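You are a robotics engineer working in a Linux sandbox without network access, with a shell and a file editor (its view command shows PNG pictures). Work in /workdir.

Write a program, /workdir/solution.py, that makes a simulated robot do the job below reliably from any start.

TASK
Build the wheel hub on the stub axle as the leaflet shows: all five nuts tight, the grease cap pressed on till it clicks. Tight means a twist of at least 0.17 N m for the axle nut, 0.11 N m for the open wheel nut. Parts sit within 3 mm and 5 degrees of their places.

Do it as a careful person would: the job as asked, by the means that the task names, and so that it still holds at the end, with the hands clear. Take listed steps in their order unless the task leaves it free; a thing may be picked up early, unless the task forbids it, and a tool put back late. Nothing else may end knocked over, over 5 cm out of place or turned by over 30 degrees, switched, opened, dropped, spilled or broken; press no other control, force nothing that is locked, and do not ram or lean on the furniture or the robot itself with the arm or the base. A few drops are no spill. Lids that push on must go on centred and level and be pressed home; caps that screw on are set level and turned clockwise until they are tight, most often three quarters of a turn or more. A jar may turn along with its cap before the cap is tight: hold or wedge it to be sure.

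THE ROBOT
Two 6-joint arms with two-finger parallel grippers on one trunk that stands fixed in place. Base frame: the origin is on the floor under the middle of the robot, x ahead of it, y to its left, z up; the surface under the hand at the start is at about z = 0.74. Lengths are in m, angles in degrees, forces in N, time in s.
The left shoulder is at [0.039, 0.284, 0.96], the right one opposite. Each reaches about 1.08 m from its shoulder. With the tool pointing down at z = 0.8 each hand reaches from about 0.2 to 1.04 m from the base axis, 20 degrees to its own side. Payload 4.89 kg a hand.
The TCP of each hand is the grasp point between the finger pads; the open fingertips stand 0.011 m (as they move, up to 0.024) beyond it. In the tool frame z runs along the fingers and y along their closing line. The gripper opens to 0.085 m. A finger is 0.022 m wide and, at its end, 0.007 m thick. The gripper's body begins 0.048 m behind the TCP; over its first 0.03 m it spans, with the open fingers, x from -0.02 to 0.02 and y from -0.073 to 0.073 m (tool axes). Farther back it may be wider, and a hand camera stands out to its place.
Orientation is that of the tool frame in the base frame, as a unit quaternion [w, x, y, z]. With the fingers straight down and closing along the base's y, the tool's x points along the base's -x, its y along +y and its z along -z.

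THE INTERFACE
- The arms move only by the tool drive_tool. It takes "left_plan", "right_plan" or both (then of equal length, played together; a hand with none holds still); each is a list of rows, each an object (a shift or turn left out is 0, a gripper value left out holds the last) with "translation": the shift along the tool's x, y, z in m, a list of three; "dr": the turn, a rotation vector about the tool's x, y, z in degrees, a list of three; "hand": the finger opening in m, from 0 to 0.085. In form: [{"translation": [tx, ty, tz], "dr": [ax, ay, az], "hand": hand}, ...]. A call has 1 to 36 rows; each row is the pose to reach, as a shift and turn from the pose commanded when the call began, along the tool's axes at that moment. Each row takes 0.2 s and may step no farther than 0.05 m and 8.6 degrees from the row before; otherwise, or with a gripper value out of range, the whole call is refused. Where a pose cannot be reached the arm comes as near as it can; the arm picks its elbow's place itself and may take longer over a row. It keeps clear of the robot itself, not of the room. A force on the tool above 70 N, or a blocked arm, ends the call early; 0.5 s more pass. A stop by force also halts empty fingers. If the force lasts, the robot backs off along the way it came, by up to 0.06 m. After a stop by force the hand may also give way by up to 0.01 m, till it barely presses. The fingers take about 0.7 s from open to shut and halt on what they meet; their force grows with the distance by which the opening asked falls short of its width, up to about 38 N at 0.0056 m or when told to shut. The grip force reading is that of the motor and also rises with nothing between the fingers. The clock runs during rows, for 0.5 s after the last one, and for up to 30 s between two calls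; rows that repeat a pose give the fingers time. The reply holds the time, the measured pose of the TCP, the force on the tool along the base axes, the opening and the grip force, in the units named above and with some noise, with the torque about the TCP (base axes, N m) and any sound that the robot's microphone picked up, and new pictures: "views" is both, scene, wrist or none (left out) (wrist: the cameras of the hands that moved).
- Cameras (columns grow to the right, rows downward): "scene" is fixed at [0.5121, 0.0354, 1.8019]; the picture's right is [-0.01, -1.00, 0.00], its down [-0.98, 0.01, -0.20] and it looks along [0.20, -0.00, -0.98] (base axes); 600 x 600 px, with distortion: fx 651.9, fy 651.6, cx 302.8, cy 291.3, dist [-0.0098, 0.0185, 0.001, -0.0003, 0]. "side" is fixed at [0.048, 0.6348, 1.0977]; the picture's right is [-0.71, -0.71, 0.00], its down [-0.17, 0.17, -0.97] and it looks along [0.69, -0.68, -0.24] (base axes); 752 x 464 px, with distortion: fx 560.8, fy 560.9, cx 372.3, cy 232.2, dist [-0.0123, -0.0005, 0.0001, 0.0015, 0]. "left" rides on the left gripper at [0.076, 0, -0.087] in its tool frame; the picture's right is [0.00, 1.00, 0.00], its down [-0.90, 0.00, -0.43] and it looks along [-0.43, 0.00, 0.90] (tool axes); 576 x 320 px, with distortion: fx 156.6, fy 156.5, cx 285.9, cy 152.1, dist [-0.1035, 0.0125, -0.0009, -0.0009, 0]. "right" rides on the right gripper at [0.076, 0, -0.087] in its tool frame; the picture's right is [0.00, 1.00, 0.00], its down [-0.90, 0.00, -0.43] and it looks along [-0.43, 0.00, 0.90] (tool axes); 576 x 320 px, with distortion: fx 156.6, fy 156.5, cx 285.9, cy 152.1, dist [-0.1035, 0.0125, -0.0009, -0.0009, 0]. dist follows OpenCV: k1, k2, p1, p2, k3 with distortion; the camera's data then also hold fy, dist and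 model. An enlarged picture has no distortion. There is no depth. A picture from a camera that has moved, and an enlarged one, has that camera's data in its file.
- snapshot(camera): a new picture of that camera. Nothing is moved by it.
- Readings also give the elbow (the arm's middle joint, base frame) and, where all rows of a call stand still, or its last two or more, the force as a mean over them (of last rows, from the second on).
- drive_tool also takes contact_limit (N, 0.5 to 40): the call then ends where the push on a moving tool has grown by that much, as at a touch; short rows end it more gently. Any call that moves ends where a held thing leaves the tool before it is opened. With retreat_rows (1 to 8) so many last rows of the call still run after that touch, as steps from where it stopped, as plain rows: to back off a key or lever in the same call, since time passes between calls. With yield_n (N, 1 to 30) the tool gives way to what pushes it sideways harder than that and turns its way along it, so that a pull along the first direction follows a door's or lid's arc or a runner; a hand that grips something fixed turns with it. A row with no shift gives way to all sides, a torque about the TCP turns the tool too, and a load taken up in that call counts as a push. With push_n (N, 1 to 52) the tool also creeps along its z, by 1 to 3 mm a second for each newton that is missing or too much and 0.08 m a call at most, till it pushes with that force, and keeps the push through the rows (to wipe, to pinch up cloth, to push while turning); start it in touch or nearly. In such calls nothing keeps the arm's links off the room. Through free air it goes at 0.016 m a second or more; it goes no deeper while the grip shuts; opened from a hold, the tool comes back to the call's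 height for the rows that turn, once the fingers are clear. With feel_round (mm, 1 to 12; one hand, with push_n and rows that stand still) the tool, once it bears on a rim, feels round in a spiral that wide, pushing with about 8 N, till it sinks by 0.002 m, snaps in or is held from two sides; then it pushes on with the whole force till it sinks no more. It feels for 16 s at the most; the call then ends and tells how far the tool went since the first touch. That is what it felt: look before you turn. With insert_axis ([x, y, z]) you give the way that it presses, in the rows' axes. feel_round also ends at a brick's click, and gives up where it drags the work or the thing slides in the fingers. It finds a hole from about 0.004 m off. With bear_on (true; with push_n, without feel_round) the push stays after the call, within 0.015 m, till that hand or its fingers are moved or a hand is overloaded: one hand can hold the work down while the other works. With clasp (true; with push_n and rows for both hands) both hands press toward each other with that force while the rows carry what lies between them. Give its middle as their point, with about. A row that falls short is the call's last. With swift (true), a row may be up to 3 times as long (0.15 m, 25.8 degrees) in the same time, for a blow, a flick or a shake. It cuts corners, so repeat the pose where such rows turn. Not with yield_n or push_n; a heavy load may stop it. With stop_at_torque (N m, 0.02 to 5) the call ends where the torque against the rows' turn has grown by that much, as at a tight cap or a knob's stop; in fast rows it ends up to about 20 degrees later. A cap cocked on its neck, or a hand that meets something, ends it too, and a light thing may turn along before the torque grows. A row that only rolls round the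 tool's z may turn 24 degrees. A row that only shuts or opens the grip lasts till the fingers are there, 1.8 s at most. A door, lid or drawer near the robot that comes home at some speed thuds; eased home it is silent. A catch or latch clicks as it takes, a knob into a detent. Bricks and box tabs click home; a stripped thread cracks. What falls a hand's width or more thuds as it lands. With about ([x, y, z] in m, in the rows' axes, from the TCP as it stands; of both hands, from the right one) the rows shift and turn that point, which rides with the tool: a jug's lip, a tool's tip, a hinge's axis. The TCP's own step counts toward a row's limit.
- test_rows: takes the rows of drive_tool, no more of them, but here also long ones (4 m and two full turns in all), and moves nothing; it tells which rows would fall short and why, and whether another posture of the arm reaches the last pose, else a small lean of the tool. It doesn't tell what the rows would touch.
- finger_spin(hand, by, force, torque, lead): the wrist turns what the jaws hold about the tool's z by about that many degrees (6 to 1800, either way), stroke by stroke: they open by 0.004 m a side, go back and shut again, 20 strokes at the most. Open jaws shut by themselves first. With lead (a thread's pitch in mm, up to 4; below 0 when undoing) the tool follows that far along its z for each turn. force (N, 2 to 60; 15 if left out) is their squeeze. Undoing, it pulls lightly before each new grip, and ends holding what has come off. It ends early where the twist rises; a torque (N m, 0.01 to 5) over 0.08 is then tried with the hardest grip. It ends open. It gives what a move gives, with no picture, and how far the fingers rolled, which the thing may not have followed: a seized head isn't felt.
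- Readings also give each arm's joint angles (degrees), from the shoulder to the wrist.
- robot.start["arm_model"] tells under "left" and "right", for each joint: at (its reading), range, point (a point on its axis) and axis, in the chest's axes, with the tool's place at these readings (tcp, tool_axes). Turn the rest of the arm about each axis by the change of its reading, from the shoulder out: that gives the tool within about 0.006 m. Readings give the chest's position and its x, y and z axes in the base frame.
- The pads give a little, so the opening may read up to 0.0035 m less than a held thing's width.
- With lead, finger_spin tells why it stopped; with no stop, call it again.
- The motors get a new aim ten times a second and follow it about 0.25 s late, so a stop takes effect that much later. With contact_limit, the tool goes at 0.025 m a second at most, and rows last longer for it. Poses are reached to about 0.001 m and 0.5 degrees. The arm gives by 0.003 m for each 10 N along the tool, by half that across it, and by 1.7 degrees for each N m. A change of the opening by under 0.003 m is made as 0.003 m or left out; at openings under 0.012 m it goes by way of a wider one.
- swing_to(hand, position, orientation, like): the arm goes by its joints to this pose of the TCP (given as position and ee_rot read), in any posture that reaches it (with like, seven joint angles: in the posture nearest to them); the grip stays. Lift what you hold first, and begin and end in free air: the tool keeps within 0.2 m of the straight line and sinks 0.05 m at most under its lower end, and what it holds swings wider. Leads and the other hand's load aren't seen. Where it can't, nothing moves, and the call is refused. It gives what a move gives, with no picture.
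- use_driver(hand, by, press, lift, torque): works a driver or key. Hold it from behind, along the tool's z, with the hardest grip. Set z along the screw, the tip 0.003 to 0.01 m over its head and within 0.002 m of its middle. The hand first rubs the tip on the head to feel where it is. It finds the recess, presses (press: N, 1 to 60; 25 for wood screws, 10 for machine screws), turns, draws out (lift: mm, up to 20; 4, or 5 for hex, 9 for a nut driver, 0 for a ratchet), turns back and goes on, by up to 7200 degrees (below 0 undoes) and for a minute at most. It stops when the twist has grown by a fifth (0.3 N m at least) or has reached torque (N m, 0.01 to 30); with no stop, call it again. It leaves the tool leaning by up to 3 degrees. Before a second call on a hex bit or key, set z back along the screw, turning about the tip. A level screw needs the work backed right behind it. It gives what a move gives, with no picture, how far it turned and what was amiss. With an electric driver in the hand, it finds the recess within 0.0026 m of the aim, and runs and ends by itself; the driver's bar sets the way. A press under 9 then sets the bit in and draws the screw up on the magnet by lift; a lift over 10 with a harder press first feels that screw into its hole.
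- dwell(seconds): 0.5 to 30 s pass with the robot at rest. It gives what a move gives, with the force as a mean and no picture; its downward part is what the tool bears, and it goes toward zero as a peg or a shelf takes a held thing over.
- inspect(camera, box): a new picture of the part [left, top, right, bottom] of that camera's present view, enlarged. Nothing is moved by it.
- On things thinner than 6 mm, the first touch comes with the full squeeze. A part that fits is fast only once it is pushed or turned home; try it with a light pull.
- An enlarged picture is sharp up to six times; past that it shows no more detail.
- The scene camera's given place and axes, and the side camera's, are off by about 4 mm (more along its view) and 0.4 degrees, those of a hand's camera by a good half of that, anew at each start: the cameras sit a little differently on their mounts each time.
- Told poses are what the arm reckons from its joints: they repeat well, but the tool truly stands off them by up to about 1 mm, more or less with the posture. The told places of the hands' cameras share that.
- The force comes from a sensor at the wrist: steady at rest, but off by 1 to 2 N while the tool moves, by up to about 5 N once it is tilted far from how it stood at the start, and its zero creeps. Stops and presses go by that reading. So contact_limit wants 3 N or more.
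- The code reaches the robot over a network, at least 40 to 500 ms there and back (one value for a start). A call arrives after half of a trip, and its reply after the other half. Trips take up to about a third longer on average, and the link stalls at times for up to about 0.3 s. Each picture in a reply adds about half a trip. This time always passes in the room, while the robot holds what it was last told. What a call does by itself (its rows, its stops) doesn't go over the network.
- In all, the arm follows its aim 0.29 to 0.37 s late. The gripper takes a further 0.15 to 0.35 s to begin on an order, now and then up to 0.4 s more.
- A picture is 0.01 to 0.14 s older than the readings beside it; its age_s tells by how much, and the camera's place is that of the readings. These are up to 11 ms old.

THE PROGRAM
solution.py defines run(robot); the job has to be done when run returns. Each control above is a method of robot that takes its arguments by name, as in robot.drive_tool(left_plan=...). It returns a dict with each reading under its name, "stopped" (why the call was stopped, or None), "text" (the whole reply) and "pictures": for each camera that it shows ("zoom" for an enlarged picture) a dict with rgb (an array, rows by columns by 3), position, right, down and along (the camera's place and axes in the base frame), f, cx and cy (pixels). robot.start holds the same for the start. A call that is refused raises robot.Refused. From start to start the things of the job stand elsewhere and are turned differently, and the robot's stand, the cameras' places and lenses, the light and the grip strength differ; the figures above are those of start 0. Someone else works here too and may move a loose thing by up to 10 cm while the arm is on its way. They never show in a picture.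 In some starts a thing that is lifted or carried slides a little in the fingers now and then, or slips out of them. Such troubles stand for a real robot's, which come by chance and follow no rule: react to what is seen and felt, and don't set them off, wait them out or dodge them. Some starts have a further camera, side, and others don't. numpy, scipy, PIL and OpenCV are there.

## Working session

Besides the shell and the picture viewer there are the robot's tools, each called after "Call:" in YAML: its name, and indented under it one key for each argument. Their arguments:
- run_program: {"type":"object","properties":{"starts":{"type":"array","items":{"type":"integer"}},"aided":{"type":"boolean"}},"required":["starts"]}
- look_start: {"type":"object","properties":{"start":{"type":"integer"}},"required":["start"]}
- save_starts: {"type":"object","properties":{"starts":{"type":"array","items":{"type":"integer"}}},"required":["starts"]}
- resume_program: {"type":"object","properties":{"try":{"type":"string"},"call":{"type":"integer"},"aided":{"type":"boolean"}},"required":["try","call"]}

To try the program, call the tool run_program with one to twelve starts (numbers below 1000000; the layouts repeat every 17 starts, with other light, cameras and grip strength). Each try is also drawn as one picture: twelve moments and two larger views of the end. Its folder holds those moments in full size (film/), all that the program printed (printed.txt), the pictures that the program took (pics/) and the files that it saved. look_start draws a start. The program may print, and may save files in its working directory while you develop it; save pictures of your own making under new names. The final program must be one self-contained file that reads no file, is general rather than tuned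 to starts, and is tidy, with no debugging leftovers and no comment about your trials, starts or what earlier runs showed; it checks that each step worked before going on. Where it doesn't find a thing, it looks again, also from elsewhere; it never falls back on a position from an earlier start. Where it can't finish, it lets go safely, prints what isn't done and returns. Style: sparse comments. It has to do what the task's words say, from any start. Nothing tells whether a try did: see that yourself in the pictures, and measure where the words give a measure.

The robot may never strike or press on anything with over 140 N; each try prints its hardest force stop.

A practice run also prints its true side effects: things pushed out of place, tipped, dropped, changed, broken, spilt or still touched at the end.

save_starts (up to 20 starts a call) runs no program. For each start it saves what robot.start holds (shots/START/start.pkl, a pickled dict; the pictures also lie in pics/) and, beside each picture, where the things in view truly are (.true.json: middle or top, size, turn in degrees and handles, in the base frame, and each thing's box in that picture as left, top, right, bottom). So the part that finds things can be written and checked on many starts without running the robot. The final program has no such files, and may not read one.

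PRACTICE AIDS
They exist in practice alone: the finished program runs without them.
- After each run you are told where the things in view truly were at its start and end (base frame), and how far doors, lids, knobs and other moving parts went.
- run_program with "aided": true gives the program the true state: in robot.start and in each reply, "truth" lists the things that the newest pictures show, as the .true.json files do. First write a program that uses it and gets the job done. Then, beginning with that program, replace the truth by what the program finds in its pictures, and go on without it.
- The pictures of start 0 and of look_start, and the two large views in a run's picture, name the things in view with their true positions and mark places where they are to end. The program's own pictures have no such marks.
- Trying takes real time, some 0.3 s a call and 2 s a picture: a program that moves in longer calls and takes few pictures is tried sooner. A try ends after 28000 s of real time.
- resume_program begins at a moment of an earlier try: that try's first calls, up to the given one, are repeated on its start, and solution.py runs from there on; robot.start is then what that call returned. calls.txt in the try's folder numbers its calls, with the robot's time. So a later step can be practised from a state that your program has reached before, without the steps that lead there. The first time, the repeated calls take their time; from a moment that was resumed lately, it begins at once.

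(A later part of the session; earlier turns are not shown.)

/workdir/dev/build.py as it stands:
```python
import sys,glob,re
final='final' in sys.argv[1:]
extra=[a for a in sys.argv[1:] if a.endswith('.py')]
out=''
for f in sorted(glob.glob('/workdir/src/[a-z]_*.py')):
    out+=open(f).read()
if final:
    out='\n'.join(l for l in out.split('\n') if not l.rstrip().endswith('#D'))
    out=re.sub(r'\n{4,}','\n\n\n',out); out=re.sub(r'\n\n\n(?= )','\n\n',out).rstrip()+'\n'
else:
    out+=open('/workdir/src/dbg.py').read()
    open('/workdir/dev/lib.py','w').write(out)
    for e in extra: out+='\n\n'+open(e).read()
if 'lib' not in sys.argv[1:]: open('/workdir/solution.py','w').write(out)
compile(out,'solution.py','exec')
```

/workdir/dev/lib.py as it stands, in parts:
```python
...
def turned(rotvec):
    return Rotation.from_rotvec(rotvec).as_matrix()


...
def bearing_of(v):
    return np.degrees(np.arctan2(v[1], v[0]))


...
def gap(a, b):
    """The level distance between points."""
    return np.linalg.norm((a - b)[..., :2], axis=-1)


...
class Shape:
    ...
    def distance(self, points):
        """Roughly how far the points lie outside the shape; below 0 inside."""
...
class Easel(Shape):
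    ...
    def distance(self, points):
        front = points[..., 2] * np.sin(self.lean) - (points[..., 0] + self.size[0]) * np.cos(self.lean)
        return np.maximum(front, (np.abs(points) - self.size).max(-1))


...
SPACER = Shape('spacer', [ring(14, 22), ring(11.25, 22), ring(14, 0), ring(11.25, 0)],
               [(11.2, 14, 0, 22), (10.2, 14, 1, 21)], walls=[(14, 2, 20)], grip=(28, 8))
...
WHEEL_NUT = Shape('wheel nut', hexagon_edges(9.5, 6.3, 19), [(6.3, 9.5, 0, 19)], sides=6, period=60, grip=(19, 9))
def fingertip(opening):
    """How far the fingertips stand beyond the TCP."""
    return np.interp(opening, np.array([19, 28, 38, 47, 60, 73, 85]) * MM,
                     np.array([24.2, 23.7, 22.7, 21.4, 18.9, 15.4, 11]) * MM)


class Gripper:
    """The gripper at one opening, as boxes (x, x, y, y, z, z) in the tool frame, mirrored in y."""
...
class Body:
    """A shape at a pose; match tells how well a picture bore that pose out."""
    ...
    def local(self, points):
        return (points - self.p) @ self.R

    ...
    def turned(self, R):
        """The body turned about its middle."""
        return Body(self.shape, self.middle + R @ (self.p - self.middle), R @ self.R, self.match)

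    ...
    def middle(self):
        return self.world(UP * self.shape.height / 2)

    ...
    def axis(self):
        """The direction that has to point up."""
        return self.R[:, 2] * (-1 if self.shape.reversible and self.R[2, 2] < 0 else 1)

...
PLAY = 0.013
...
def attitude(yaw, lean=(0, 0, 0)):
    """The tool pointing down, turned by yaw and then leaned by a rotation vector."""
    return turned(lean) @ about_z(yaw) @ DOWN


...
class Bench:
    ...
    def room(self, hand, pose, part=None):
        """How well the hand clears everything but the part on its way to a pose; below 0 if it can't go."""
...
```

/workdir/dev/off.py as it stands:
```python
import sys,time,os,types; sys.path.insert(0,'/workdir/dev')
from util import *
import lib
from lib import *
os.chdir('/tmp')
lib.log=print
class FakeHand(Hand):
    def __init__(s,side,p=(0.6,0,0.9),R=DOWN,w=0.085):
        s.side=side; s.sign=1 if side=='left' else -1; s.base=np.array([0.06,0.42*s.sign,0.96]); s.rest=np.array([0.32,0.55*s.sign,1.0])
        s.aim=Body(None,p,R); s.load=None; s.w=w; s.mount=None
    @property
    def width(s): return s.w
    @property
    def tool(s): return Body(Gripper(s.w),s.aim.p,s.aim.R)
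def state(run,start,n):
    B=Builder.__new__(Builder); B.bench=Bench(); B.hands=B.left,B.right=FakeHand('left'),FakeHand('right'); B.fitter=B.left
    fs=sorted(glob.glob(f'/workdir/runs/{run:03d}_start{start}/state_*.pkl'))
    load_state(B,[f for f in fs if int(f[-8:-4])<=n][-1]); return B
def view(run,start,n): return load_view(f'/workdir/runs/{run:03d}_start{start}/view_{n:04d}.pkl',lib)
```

```bash
cd /workdir; grep -n "SETBACK\|=====\|stock\|look \|grip \|left the tool" runs/026_start106/log.txt | cut -c1-260 | sed -n '45,140p'
```

```text
346:    look <wheel nut [ 850.3 -205.2  739. ] yaw 17.7 lean [0. 0.] m 0.96> -> <wheel nut [ 849.6 -202.7  740.1] yaw 17.4 lean [-0. -0.] m 0.96> [0.96]
351:[341] 1082.2 R drive_ n5   [ 849.5 -203.   822.9] yaw -12.5 [0.2 0.1] F [-0.3 -0.3 -0.9] T [ 0.01 -0.01  0.01] w 0.0 g 20.0 stopped in row 5 (right hand): the held thing left the tool
352:    SETBACK the wheel nut slipped out of the fingers
357:    stock peg(564,-294,739 1.00) wheel nut(839,-243,739 0.96) wheel nut(951,-225,739 0.89)
365:    grip <tool [ 839.  -242.6  772.2] yaw 155.1 lean [ 0. -0.] m 0.00> room 16.0
370:    look <wheel nut [ 839.  -242.6  739. ] yaw 5.1 lean [-0.  0.] m 0.96> -> <wheel nut [ 838.4 -240.1  740.3] yaw 4.4 lean [-0. -0.] m 0.90> [0.9]
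380:    grip <tool [ 736.1 -123.6  772.2] yaw -180.0 lean [ 0. -0.] m 0.00> room 16.0
385:    look <wheel nut [ 736.1 -123.6  739. ] yaw 30.0 lean [-0. -0.] m 0.90> -> <wheel nut [ 735.7 -123.6  740.4] yaw -29.8 lean [ 0. -0.] m 0.95> [0.95]
390:[388] 1162.1 L drive_ n10   [ 736.6 -123.8  856. ] yaw 0.2 [ 0.  -0.1] F [-0.3  0.3  0. ] T [-0.04 -0.06 -0.02] w 0.0 g 18.8 stopped in row 7 (left hand): the held thing left the tool
391:    SETBACK the wheel nut slipped out of the fingers
396:    stock peg(564,-294,739 1.00) wheel nut(733,-123,739 0.93) wheel nut(951,-225,739 0.88)
404:    grip <tool [ 733.  -123.   772.2] yaw 172.9 lean [ 0. -0.] m 0.00> room 16.0
408:    look <wheel nut [ 733. -123.  739.] yaw 22.9 lean [0. 0.] m 0.93> -> <wheel nut [ 732.8 -121.4  740.4] yaw 22.1 lean [-0. -0.] m 0.95> [0.95]
440:    ===== wheel nut 4
441:    grip <tool [ 948.5 -224.7  767.6] yaw 172.9 lean [-1.1 -8.9] m 0.00> room 16.0
446:    look <wheel nut [ 950.7 -225.   739. ] yaw 22.9 lean [0. 0.] m 0.88> -> <wheel nut [ 949.4 -222.6  739.6] yaw 23.0 lean [0. 0.] m 0.93> [0.93]
456:    grip <tool [ 750.8 -108.9  772.2] yaw -179.8 lean [ 0. -0.] m 0.00> room 16.0
461:    look <wheel nut [ 750.8 -108.9  739. ] yaw 30.2 lean [-0. -0.] m 0.93> -> <wheel nut [ 750.8 -108.6  740.5] yaw 30.0 lean [ 0. -0.] m 0.96> [0.96]
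467:[469] 1454.3 L drive_ n8   [722.6  -5.4 896. ] yaw -37.7 [-0.4 -0.1] F [0.1 0.5 0.1] T [-0.02  0.   -0.01] w 0.0 g 20.2 heard: thud | stopped in row 5 (left hand): the held thing left the tool
468:    SETBACK the wheel nut slipped out of the fingers
472:    stock peg(564,-294,739 0.99) wheel nut(724,-78,739 0.46)
473:    stock peg(564,-294,739 0.99) wheel nut(726,-75,739 T 0.93)
481:    grip <tool [722.2 -82.9 768.2] yaw -116.4 lean [ 32.2 -16. ] m 0.00> room 15.9
486:    look <wheel nut [721.7 -83.9 748.7] yaw -26.5 lean [ 80.6 -40. ] m 0.93> -> <wheel nut [722.  -81.6 749.4] yaw 84.2 lean [-81.4  38.1] m 0.84> [0.33, 0.84, 0.29]
496:    grip <tool [720.5 -78.5 772.2] yaw 169.8 lean [ 0. -0.] m 0.00> room 16.0
501:    look <wheel nut [720.5 -78.5 758. ] yaw 139.8 lean [-0. -0.] m 0.84> -> <wheel nut [721.3 -77.8 740.5] yaw 18.8 lean [ 0. -0.] m 0.95> [0.95]
506:[515] 1540.5 L drive_ n10   [721.4 -77.4 882.4] yaw -11.0 [ 0.1 -0.1] F [0.2 0.6 0. ] T [-0.07  0.02 -0.03] w 0.0 g 19.4 stopped in row 9 (left hand): the held thing left the tool
507:    SETBACK the wheel nut slipped out of the fingers
512:    stock peg(564,-294,739 1.00) wheel nut(705,-17,739 0.47)
513:    stock peg(564,-294,739 1.00) wheel nut(705,-17,739 T 0.95)
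521:    grip <tool [712.9 -20.2 768.2] yaw -22.6 lean [13.9 33.2] m 0.00> room 9.2
526:    look <wheel nut [713.9 -20.6 748.7] yaw 67.5 lean [-34.7 -83.1] m 0.95> -> <wheel nut [713.2 -19.  749.2] yaw 174.2 lean [-36.6 -82.2] m 0.95> [0.31, 0.95]
532:[549] 1600.4 R drive_ n30   [739.4 -57.6 888.6] yaw -23.0 [41.4 28. ] F [-1.9  0.4 -0.1] T [-0.13 -0.11 -0.14] w 0.0 g 19.0 heard: thud | stopped in row 27 (right hand): the held thing left the tool
533:    SETBACK the wheel nut slipped out of the fingers
538:    stock peg(564,-294,739 1.00) wheel nut(834,-37,739 0.50)
539:    stock peg(564,-294,739 1.00) wheel nut(833,-37,739 T 0.99)
547:    SETBACK neither hand gets at the wheel nut
552:    stock peg(564,-294,739 1.00) wheel nut(834,-37,739 0.50)
553:    stock peg(564,-294,739 1.00) wheel nut(833,-37,739 T 0.96)
561:    SETBACK neither hand gets at the wheel nut
566:    stock peg(564,-294,739 0.99) wheel nut(834,-37,739 0.50)
567:    stock peg(564,-294,739 0.99) wheel nut(831,-16,739 T 0.54)
577:    stock peg(564,-294,739 0.99) wheel nut(831,-16,739 T 0.54)
578:    stock peg(564,-294,739 0.99) wheel nut(831,-16,739 T 0.54)
579:    stock peg(564,-294,739 0.99) wheel nut(831,-16,739 T 0.54)
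580:    stock peg(564,-294,739 0.99) wheel nut(831,-16,739 T 0.54)
581:    stock peg(564,-294,739 0.99) wheel nut(831,-16,739 T 0.54)
582:    stock peg(564,-294,739 0.99) wheel nut(831,-16,739 T 0.54)
584:    stock peg(564,-294,739 0.99) wheel nut(831,-16,739 T 0.54)
585:    stock peg(564,-294,739 0.99) wheel nut(831,-16,739 T 0.54)
586:    stock peg(564,-294,739 0.99) wheel nut(831,-16,739 T 0.54)
587:    stock peg(564,-294,739 0.99) wheel nut(831,-16,739 T 0.54)
589:    stock peg(564,-294,739 0.99) wheel nut(831,-16,739 T 0.54)
590:    stock peg(564,-294,739 0.99) wheel nut(535,-278,747 T 0.57)
591:    stock peg(564,-294,739 0.99) wheel nut(575,-260,747 T 0.57)
592:    stock peg(564,-294,739 0.99) wheel nut(575,-260,747 T 0.57)
593:    stock peg(564,-294,739 0.99) wheel nut(575,-260,747 T 0.57)
594:    stock peg(564,-294,739 0.99) wheel nut(535,-278,747 T 0.64)
596:    stock peg(564,-294,739 0.99) wheel nut(535,-278,747 T 0.64)
597:    stock peg(564,-294,739 0.99) wheel nut(535,-278,747 T 0.64)
598:    stock peg(564,-294,739 0.99) wheel nut(535,-278,747 T 0.64)
599:    stock peg(564,-294,739 0.99) wheel nut(535,-278,747 T 0.64)
600:    stock peg(564,-294,739 0.99) wheel nut(535,-278,747 T 0.64)
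601:    stock peg(564,-294,739 0.99) wheel nut(535,-278,747 T 0.64)
603:    stock peg(564,-294,739 0.99) wheel nut(535,-278,747 T 0.64)
604:    stock peg(564,-294,739 0.99) wheel nut(535,-278,747 T 0.64)
605:    stock peg(564,-294,739 0.99) wheel nut(535,-278,747 T 0.64)
606:    stock peg(564,-294,739 0.99) wheel nut(535,-278,747 T 0.64)
607:    stock peg(564,-294,739 0.99) wheel nut(535,-278,747 T 0.64)
608:    stock peg(564,-294,739 0.99) wheel nut(535,-278,747 T 0.64)
610:    stock peg(564,-294,739 0.99) wheel nut(535,-278,747 T 0.64)
611:    stock peg(564,-294,739 0.99) wheel nut(535,-278,747 T 0.64)
612:    stock peg(564,-294,739 0.99) wheel nut(535,-278,747 T 0.64)
613:    stock peg(564,-294,739 0.99) wheel nut(535,-278,747 T 0.64)
614:    stock peg(564,-294,739 0.99) wheel nut(535,-278,747 T 0.64)
615:    stock peg(564,-294,739 0.99) wheel nut(535,-278,747 T 0.64)
617:    stock peg(564,-294,739 0.99) wheel nut(535,-278,747 T 0.64)
618:    stock peg(564,-294,739 0.99) wheel nut(535,-278,747 T 0.64)
619:    stock peg(564,-294,739 0.99) wheel nut(535,-278,747 T 0.64)
620:    stock peg(564,-294,739 0.99) wheel nut(535,-278,747 T 0.64)
621:    stock peg(564,-294,739 0.99) wheel nut(535,-278,747 T 0.64)
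622:    stock peg(564,-294,739 0.99) wheel nut(535,-278,747 T 0.64)
624:    stock peg(564,-294,739 0.99) wheel nut(535,-278,747 T 0.64)
625:    stock peg(564,-294,739 0.99) wheel nut(535,-278,747 T 0.64)
626:    stock peg(564,-294,739 0.99) wheel nut(535,-278,747 T 0.64)
627:    stock peg(564,-294,739 0.99) wheel nut(535,-278,747 T 0.64)
628:    stock peg(564,-294,739 0.99) wheel nut(535,-278,747 T 0.64)
629:    stock peg(564,-294,739 0.99) wheel nut(535,-278,747 T 0.64)
630:    grip <tool [ 532.  -270.5  776.2] yaw 112.0 lean [-33.4 -13.5] m 0.00> room 5.0
634:    look <wheel nut [ 538.6 -287.   756.7] yaw 21.9 lean [83.5 33.7] m 0.64> -> <wheel nut [ 549.2 -265.8  746.9] yaw 29.0 lean [-0. -0.] m 0.34> [0.34, 0.21, 0.29]
635:    SETBACK the wheel nut is not where it was seen
640:    stock peg(564,-294,739 1.00) wheel nut(834,-37,739 0.50)
641:    stock peg(564,-294,739 1.00) wheel nut(832,-17,739 T 0.51)
649:    SETBACK neither hand gets at the wheel nut
654:    stock peg(564,-294,739 1.00) wheel nut(834,-37,739 0.48)
655:    stock peg(564,-294,739 1.00) wheel nut(853,-31,739 T 0.50)
```

```bash
cd /workdir; python3 dev/build.py lib; ls runs/026_start106/state_* | tail -22 | tr '\n' ' '; echo; ls runs/026_start108/state_* | tr '\n' ' '; sed -n '532,548p' runs/026_start106/log.txt | cut -c1-250; sed -n '40,58p' runs/026_start108/log.txt | cut -c1-220
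```

```text
runs/026_start106/state_0086.pkl runs/026_start106/state_0095.pkl runs/026_start106/state_0132.pkl runs/026_start106/state_0170.pkl runs/026_start106/state_0194.pkl runs/026_start106/state_0241.pkl runs/026_start106/state_0266.pkl runs/026_start106/state_0298.pkl runs/026_start106/state_0331.pkl runs/026_start106/state_0341.pkl runs/026_start106/state_0388.pkl runs/026_start106/state_0444.pkl runs/026_start106/state_0469.pkl runs/026_start106/state_0515.pkl runs/026_start106/state_0549.pkl runs/026_start106/state_0572.pkl runs/026_start106/state_0595.pkl runs/026_start106/state_0677.pkl runs/026_start106/state_0700.pkl runs/026_start106/state_0723.pkl runs/026_start106/state_0804.pkl runs/026_start106/state_0827.pkl 
runs/026_start108/state_0000.pkl runs/026_start108/state_0025.pkl runs/026_start108/state_0043.pkl runs/026_start108/state_0051.pkl runs/026_start108/state_0075.pkl runs/026_start108/state_0097.pkl runs/026_start108/state_0161.pkl runs/026_start108/state_0185.pkl runs/026_start108/state_0207.pkl runs/026_start108/state_0273.pkl runs/026_start108/state_0297.pkl runs/026_start108/state_0319.pkl runs/026_start108/state_0389.pkl [549] 1600.4 R drive_ n30   [739.4 -57.6 888.6] yaw -23.0 [41.4 28. ] F [-1.9  0.4 -0.1] T [-0.13 -0.11 -0.14] w 0.0 g 19.0 heard: thud | stopped in row 27 (right hand): the held thing left the tool
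    SETBACK the wheel nut slipped out of the fingers
[550] 1602.0 R drive_ n1 h30  [739.5 -57.7 888.6] yaw -23.0 [41.4 28. ] F [-1.8  0.5  0.2] T [-0.16 -0.11 -0.12] w 30.0 g 0.0 
[551] 1603.2 R drive_ n2   [739.5 -57.6 898.9] yaw -23.0 [41.4 28. ] F [-1.1  0.  -0.4] T [-0.04 -0.04 -0.1 ] w 30.0 g 0.2 
[552] 1607.5 R drive_ n18 h85  [ 319.7 -549.6  999.1] yaw -0.2 [ 0.1 -0. ] F [-0.5 -0.3 -0.6] T [-0.03 -0.06  0.06] w 85.2 g 0.0 
    hub <hub [670.7  99.9 779. ] yaw 33.2 lean [0. 0.] m 0.00> -> <hub [669.3  98.5 780.2] yaw 33.2 lean [ 0.  -0.2] m 0.91>
    stock peg(564,-294,739 1.00) wheel nut(834,-37,739 0.50)
    stock peg(564,-294,739 1.00) wheel nut(833,-37,739 T 0.99)
[566] 1621.1 L drive_ n18 h32  [707.5  39.9 886.9] yaw -20.7 [0.1 0.1] F [-0.1  0.6  0.5] T [-0.07 -0.01 -0.01] w 32.1 g 0.0 
[567] 1622.5 L drive_ n3  {'contact_limit': 8} [709.8  42.2 881.4] yaw -20.3 [-0.2  0.2] F [0.  0.8 0.3] T [-0.11 -0.01  0.  ] w 32.1 g 0.0 
    spindle <wheel nut [709.7  40.5 801.1] yaw -26.7 lean [ 0.  -0.2] m 0.25> off [ 0.75 -0.82 -0.23]
[569] 1624.2 L drive_ n2   [709.6  42.4 888.4] yaw -20.3 [-0.1  0. ] F [0.  0.2 0.3] T [-0.02 -0.01 -0.02] w 32.1 g 0.0 
[570] 1626.8 L drive_ n9 h32  [709.5  41.4 888.3] yaw 39.5 [-0.1 -0. ] F [-0.1  0.2 -0.4] T [-0.01 -0.02 -0.01] w 32.1 g 0.0 
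[571] 1628.2 L drive_ n3  {'contact_limit': 8} [709.8  41.2 880.7] yaw 39.4 [-0.1 -0.1] F [-0.2  0.6  0.6] T [-0.06 -0.04  0.  ] w 32.1 g 0.1 
    spindle <wheel nut [709.8  42.1 801. ] yaw 15.8 lean [ 0.  -0.2] m 0.31> off [ 0.81  0.76 -0.33]
    SETBACK neither hand gets at the wheel nut
[573] 1630.2 L drive_ n1 h45  [709.8  41.2 880.8] yaw 39.4 [-0.1 -0.1] F [-0.1  0.3  0.6] T [-0.01  0.   -0.01] w 45.3 g 0.1 
[45] 83.2 L drive_ n15  {'contact_limit': 8} [932.1 234.1 819.9] yaw -10.2 [-1.5 -8.6] F [-0.1  1.1  0.6] T [-0.15  0.    0.  ] w 41.2 g 0.1 
    look <spacer [934.4 234.2 739.2] yaw -0.0 lean [ 0. -0.] m 0.99> -> <spacer [935.5 233.5 739.5] yaw 0.0 lean [-0.1 -0. ] m 1.00> [1.0]
[47] 84.8 L drive_ n2 h41 {'contact_limit': 8} [933.6 233.9 819.9] yaw -10.2 [-1.5 -8.6] F [0.1 0.8 0.4] T [-0.11  0.01  0.  ] w 41.2 g 0.0 
[48] 88.0 L drive_ n12  {'contact_limit': 8} [933.6 233.9 767.4] yaw -9.6 [-1.7 -9. ] F [-0.2  0.6  0.6] T [-0.08 -0.02  0.01] w 41.2 g 0.0 
[49] 89.3 L drive_ n1 h0  [933.6 233.9 767.6] yaw -9.6 [-1.7 -9. ] F [-0.3  0.5  0.8] T [-0.07 -0.04  0.01] w 27.1 g 35.7 
[50] 90.4 L drive_ n1   [933.6 233.9 767.6] yaw -9.6 [-1.7 -9. ] F [-0.2  0.4  0.9] T [-0.04 -0.02  0.02] w 27.1 g 36.1 
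[51] 92.3 L drive_ n6   [933.1 233.9 837.7] yaw -9.6 [-1.7 -9. ] F [-0.1  0.9  0.3] T [-0.11 -0.01 -0.03] w 0.0 g 19.9 stopped in row 6 (left hand): the held thing left the tool
    SETBACK the spacer slipped out of the fingers
[52] 93.8 L drive_ n1 h30  [933.1 233.8 837.8] yaw -9.6 [-1.7 -9. ] F [0.  0.8 0.1] T [-0.09 -0.01 -0.02] w 29.9 g 0.0 
[53] 95.7 L drive_ n5   [933.  234.  889.7] yaw -9.6 [-1.7 -9. ] F [ 0.   1.  -0.1] T [-0.13 -0.02 -0.02] w 29.9 g 0.1 
[54] 100.2 L drive_ n19 h85  [320.5 550.5 999.8] yaw 0.0 [ 0.  -0.1] F [0.2 0.5 0.2] T [-0.07  0.04  0.  ] w 85.1 g 0.0 
    large <hub [727.6 317.7 740.7] yaw -24.5 lean [-0. -0.] m 0.84> [0.84, 0.63, 0.59, 0.42]
    stock hub(728,318,739 0.84) peg(676,-172,739 1.00) grease cap(920,-101,739 0.94) washer(677,-180,747 0.94) wheel nut(880,38,739 0.97) wheel nut(985,41,739 0.95) wheel nut(700,153,739 0.93) wheel nut(920,11,739 0.93) 
    stock hub(728,318,739 0.84) peg(676,-172,739 1.00) grease cap(920,-101,739 0.94) spacer(934,188,739 T 0.99) washer(677,-180,747 0.94) wheel nut(880,38,739 0.97) wheel nut(985,41,739 0.95) wheel nut(700,153,739 0.93) 
[72] 125.0 L drive_ n18 h85  [820.7 148.9 904.7] yaw -10.6 [-0.2  0. ] F [-0.3  1.1  0.2] T [-0.14 -0.05  0.  ] w 85.1 g 0.0 
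    spindle <spacer [820.8 149.2 792.8] yaw 44.9 lean [-0.   0.1] m 0.53> off [ 0.05  0.23 -0.44]
[74] 127.9 L drive_ n9 h85  [820.9 149.1 904.9] yaw 49.3 [-0.   0.1] F [0.  0.5 0. ] T [-0.05 -0.02  0.  ] w 85.1 g 0.0 
    spindle <spacer [820.8 149.8 793.5] yaw 44.9 lean [-0.5 -0.5] m 0.57> off [0.02 0.81 0.31]
    SETBACK neither hand gets at the spacer
```

View /workdir/runs/026_start106/film.png

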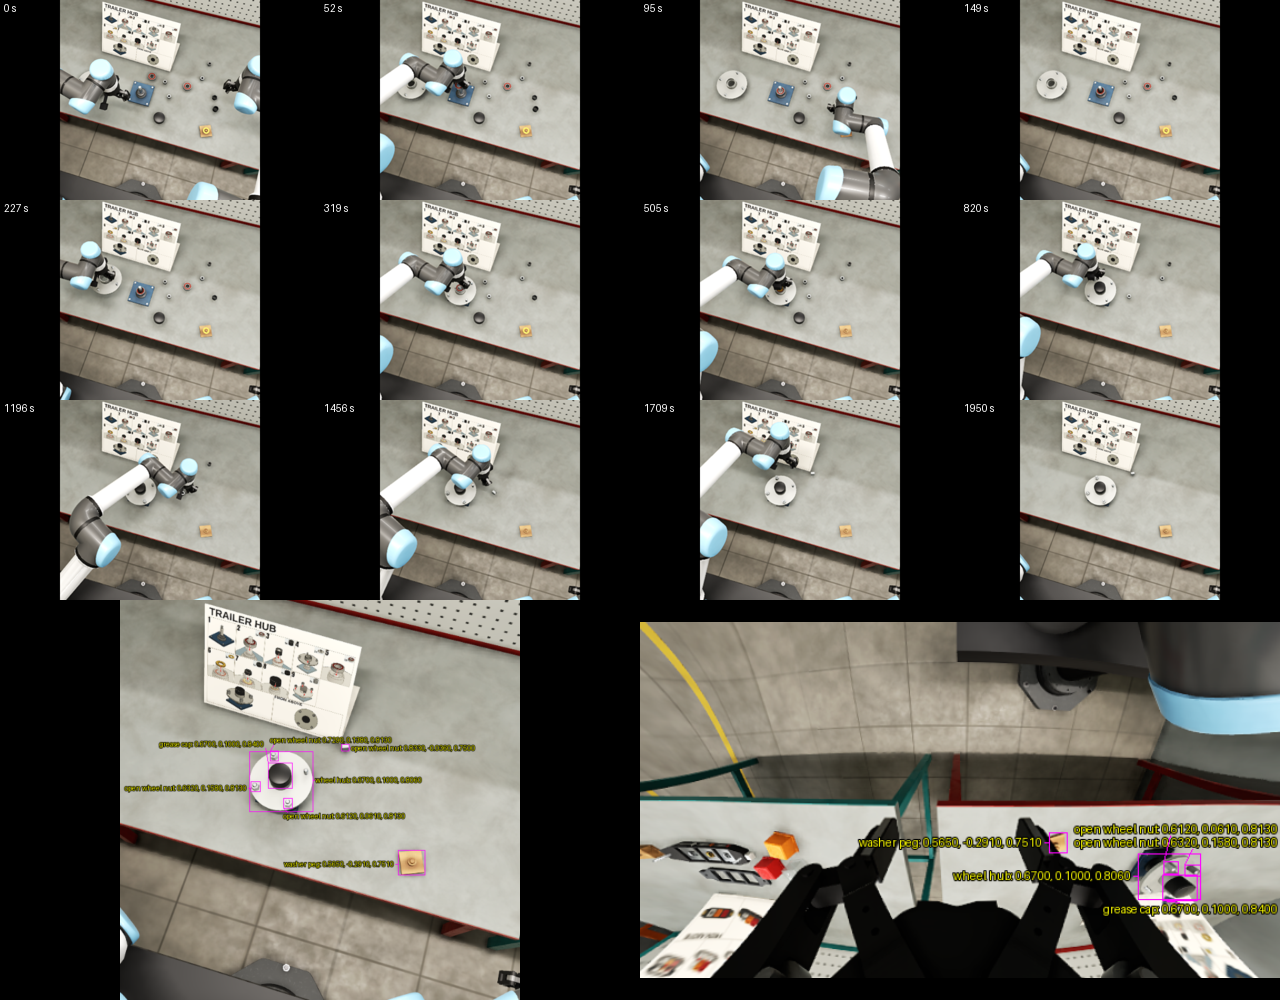

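View /workdir/runs/026_start108/film.png

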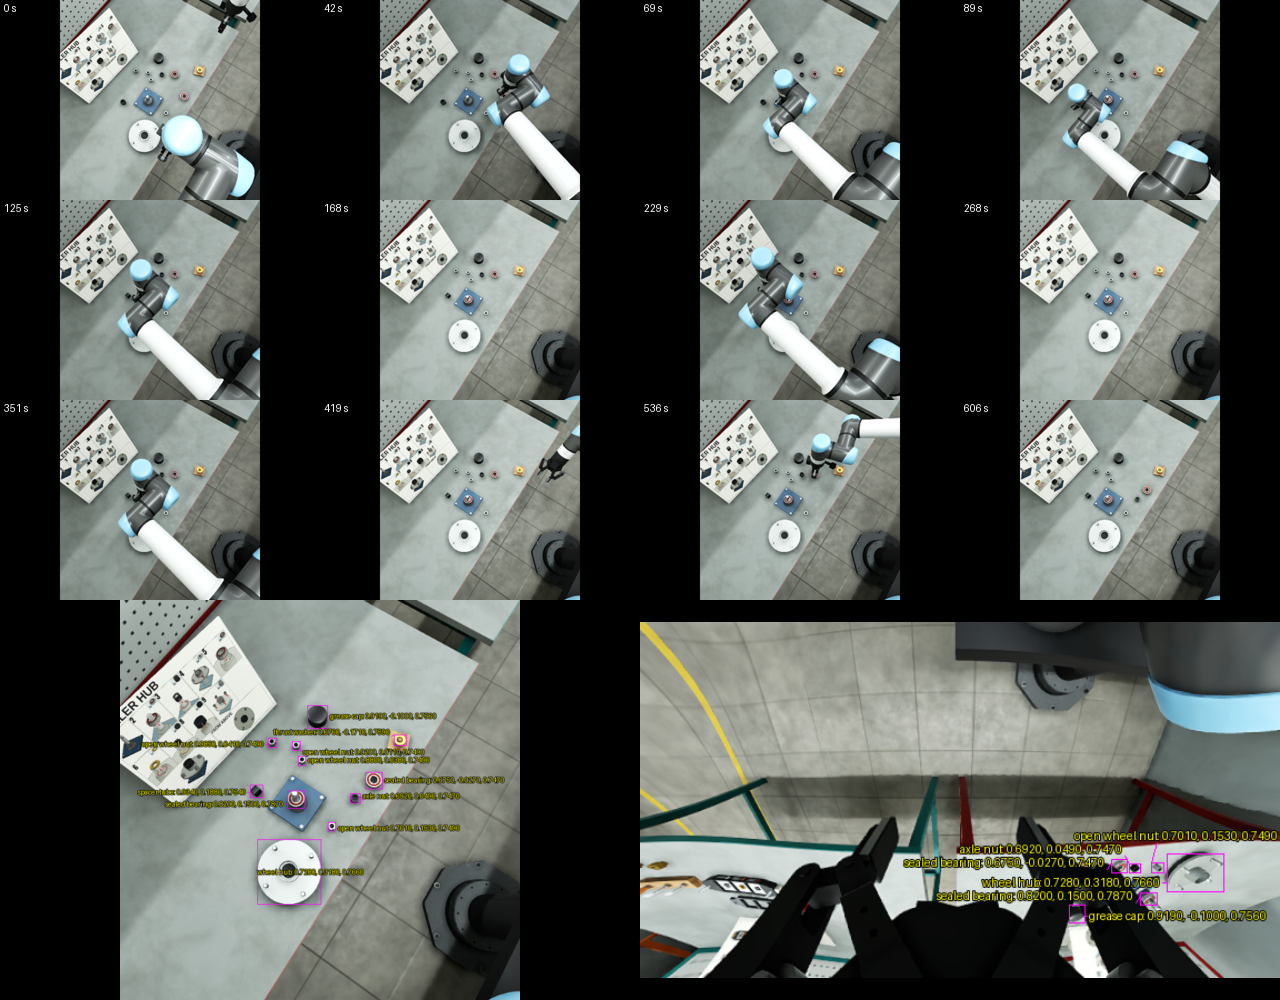

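```bash
cd /workdir; nproc; cat dev/partmove.py; cat dev/ed.py; cat > /tmp/w1.py <<'EOF'
import sys; sys.path.insert(0,'/workdir/dev')
from off import *
for run,start,n,shape in ((26,106,572,WHEEL_NUT),(26,108,75,SPACER)):
    B=state(run,start,n); b=B.bench
    part=[x for x in b.loose if x.shape is shape][0]
    print(part,'axis',part.axis.round(2),'leaflet',b.leaflet,'local',b.leaflet.local(part.middle)*1000,'dist',b.leaflet.distance(part.middle)*1000)
    for h in B.hands:
        print(h.side,'R',gap(part.middle,h.base),'bearing',bearing_of(part.middle-h.base),'axis',bearing_of(part.axis))
        for yaw in bearing_of(part.axis)+np.arange(0,360,45):
            row=[]
            for skew in np.radians(np.arange(-63,64,9)):
                R=attitude(yaw)@turned((0,skew,0))
                pad=np.r_[part.middle[:2],part.lowest+0.003+0.01*np.cos(skew)+0.0112*abs(np.sin(skew))]
                pose=Body(Gripper(shape.width+PLAY+0.004),pad-R[:,2]*(fingertip(shape.width)-0.01),R)
                r=b.room(h,pose,part); row.append('  -' if r==-1 else f'{r*1000:3.0f}')
            print(f'{yaw-bearing_of(part.axis):4.0f}',*row)
EOF
python3 /tmp/w1.py
```

```text
2
import sys; sys.path.insert(0,'/workdir/dev')
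from off import *
lib.log=lambda *a:None
rng=np.random.default_rng(int(sys.argv[1]))
need={'inner bearing':BEARING,'spacer':SPACER,'outer bearing':BEARING,'axle nut':AXLE_NUT,'grease cap':CAP,'wheel nut 1':WHEEL_NUT,'wheel nut 3':WHEEL_NUT}
tot={}
for run,s in [(22,s) for s in range(75,87)]+[(23,s) for s in range(87,92)]:
    tags={}
    for f in sorted(glob.glob(f'/workdir/runs/{run:03d}_start{s}/state_*.pkl')): tags.setdefault(pickle.load(open(f,'rb'))['tag'],int(f[-8:-4]))
    for tag,sh in need.items():
        for k in range(8):
            B=state(run,s,tags[tag]); b=B.bench
            ps=[x for x in b.loose if x.shape is sh]; part=ps[rng.integers(len(ps))]
            part.p=part.p+about_z(rng.uniform(0,360))@[rng.uniform(0.05,0.1),0,0]
            if part.p[0]<b.axle.p[0]-0.23: continue
            if any((x.distance(part.p[None]+UP*0.005)[0] if x.shape in (LEAFLET,PLATE,PEG) else gap(x.middle,part.p)-(x.shape.radius if x not in b.fitted else 0.02))<sh.radius+0.003 for x in b.around(part) if x.shape is not AXLE): continue
            if b.grip(B.left,part,True)[0]: r='.'
            elif any(b.grip(h,part,False)[0] for h in B.hands): r='s'
            elif any(b.grip(h,t,False)[0] for t in b.hindrances(B.hands,part) for h in B.hands): r='h'
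            else:
                r='G'; print(s,tag,(part.p[:2]*1000).round(),'R',round(gap(part.p,b.axle.p)*1000),'bear',round(bearing_of(part.p-b.axle.p)),'base',round(min(gap(part.p,h.base) for h in B.hands)*1000),'leaflet',round(b.leaflet.distance(part.p[None])[0]*1000),'peg',[round(gap(x.p,part.p)*1000) for x in b.loose if x.shape is PEG],flush=True)
            tot[r]=tot.get(r,0)+1
print(tot)
def sub(path, old, new):
    s=open(path).read(); assert old in s, (path, old[:60]); open(path,'w').write(s.replace(old,new))
def between(path, a, b, new):
    s=open(path).read(); i=s.index(a); j=s.index(b,i) if b else len(s); open(path,'w').write(s[:i]+new+s[j:])
A,B,C,D,E_,F=['/workdir/src/'+n for n in ('a_shapes.py','b_vision.py','c_hand.py','d_bench.py','e_job.py','f_build.py')]
<wheel nut [836.6 -46.3 748.7] yaw -159.8 lean [84.5 31.1] m 0.99> axis [ 0.35 -0.94  0.  ] leaflet <leaflet [948.  187.8 745.4] yaw -1.9 lean [ 0.1 -0. ] m 0.98> local [-107.01 -228.86    3.64] dist 18.857306121611376
left R 0.8984752668857964 bearing -30.598009184045903 axis -69.815497805049
   0 -54 -25 -24 -21 -21 -22 -23   -   -   -   -   -   -   -   -
  45 -50 -49 -15 -11 -12 -13 -15   -   -   -   -   -   -   -   -
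  90 -63 -34 -29  -1  -2  -3  -4   -   -   -   -   -   -   -   -
 135   -   -   -   -   -   -   -   -   -   -   -   -   -   -   -
 180   -   -   -   -   -   -   -   - -23 -22 -21 -21 -24 -25 -54
 225   -   -   -   -   -   -   -   -   -   -   -   -   -   -   -
 270   -   -   -   -   -   -   -   - -15  -3  -2  -1 -29 -34 -63
 315   -   -   -   -   -   -   -   -   -   -   -   -   -   -   -
right R 0.8628651485588634 bearing 26.32630194885438 axis -69.815497805049
   0   -   -   - -21 -21 -22 -23 -21 -21 -18 -12 -11 -10  -9  -9
  45 -29 -16 -11 -11 -12 -13 -15 -16   -   -   -   -   -   -   -
  90 -23   2   0  -1  -2  -3  -4  -3   -   -   -   -   -   -   -
 135   4   3   3   3   3   3   2  -5   -   -   -   -   -   -   -
 180  -9  -9 -10 -11 -12 -18 -21 -21 -23 -22 -21 -21   -   -   -
 225   -   -   -   -   -   -   - -16 -15 -13 -12 -11 -11 -16 -29
 270   -   -   -   -   -   -   -   -   -   -   -   -   -   -   -
 315   -   -   -   -   -   -   -  -7   2   3   3   3   3   3   4
<spacer [932.4 177.1 753.2] yaw 81.9 lean [-88.9  13.7] m 0.99> axis [0.15 0.99 0.  ] leaflet <leaflet [1166.6  128.2  745.7] yaw -5.8 lean [-0.  0.] m 1.00> local [-237.32   36.06    7.37] dist 140.82231812921336
left R 0.9043490907562846 bearing -14.866985519388937 axis 81.21222593461486
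   0   -   -   -   -   -   -   -   -   -   -   -   -   -   -   -
  45   -   -   -   -   -   -   -   -  14  14  14  13  12  -2 -41
  90   -   -   -   -   -   -   -   -   -   -   -   -   -   -   -
 135   -   -   -   -   -   -   -   -  14  14  13  -1  -6  -8 -21
 180   -   -   -   -   -   -   -   -   -   -   -   -   -   -   -
 225 -41  -2   9  13  14  14  14   -   -   -   -   -   -   -   -
 270 -50 -25  -6   1   5  16  20   -   -   -   -   -   -   -   -
 315 -21  -8  -7  -5  -2   5   5   -   -   -   -   -   -   -   -
right R 1.0647205416178842 bearing 34.820668453835296 axis 81.21222593461486
   0   -   -   -   -   -   -   -   -   -   -   -   -   -   -   -
  45   -   -   -   -   -   -   -   -   -   -   -   -   -   -   -
  90   -   -   -   -   -   -   -   -   -   -   -   -   -   -   -
 135   -   -   -   -   -   -   -   -   -   -   -   -   -   -   -
 180   -   -   -   -   -   -   -   -   -   -   -   -   -   -   -
 225   -   -   -   -   -   -   -   -   -   -   -   -   -   -   -
 270   -   -   -   -   -   -   -   -   -   -   -   -   -   -   -
 315   -   -   -   -   -   -   -   -   -   -   -   -   -   -   -
```

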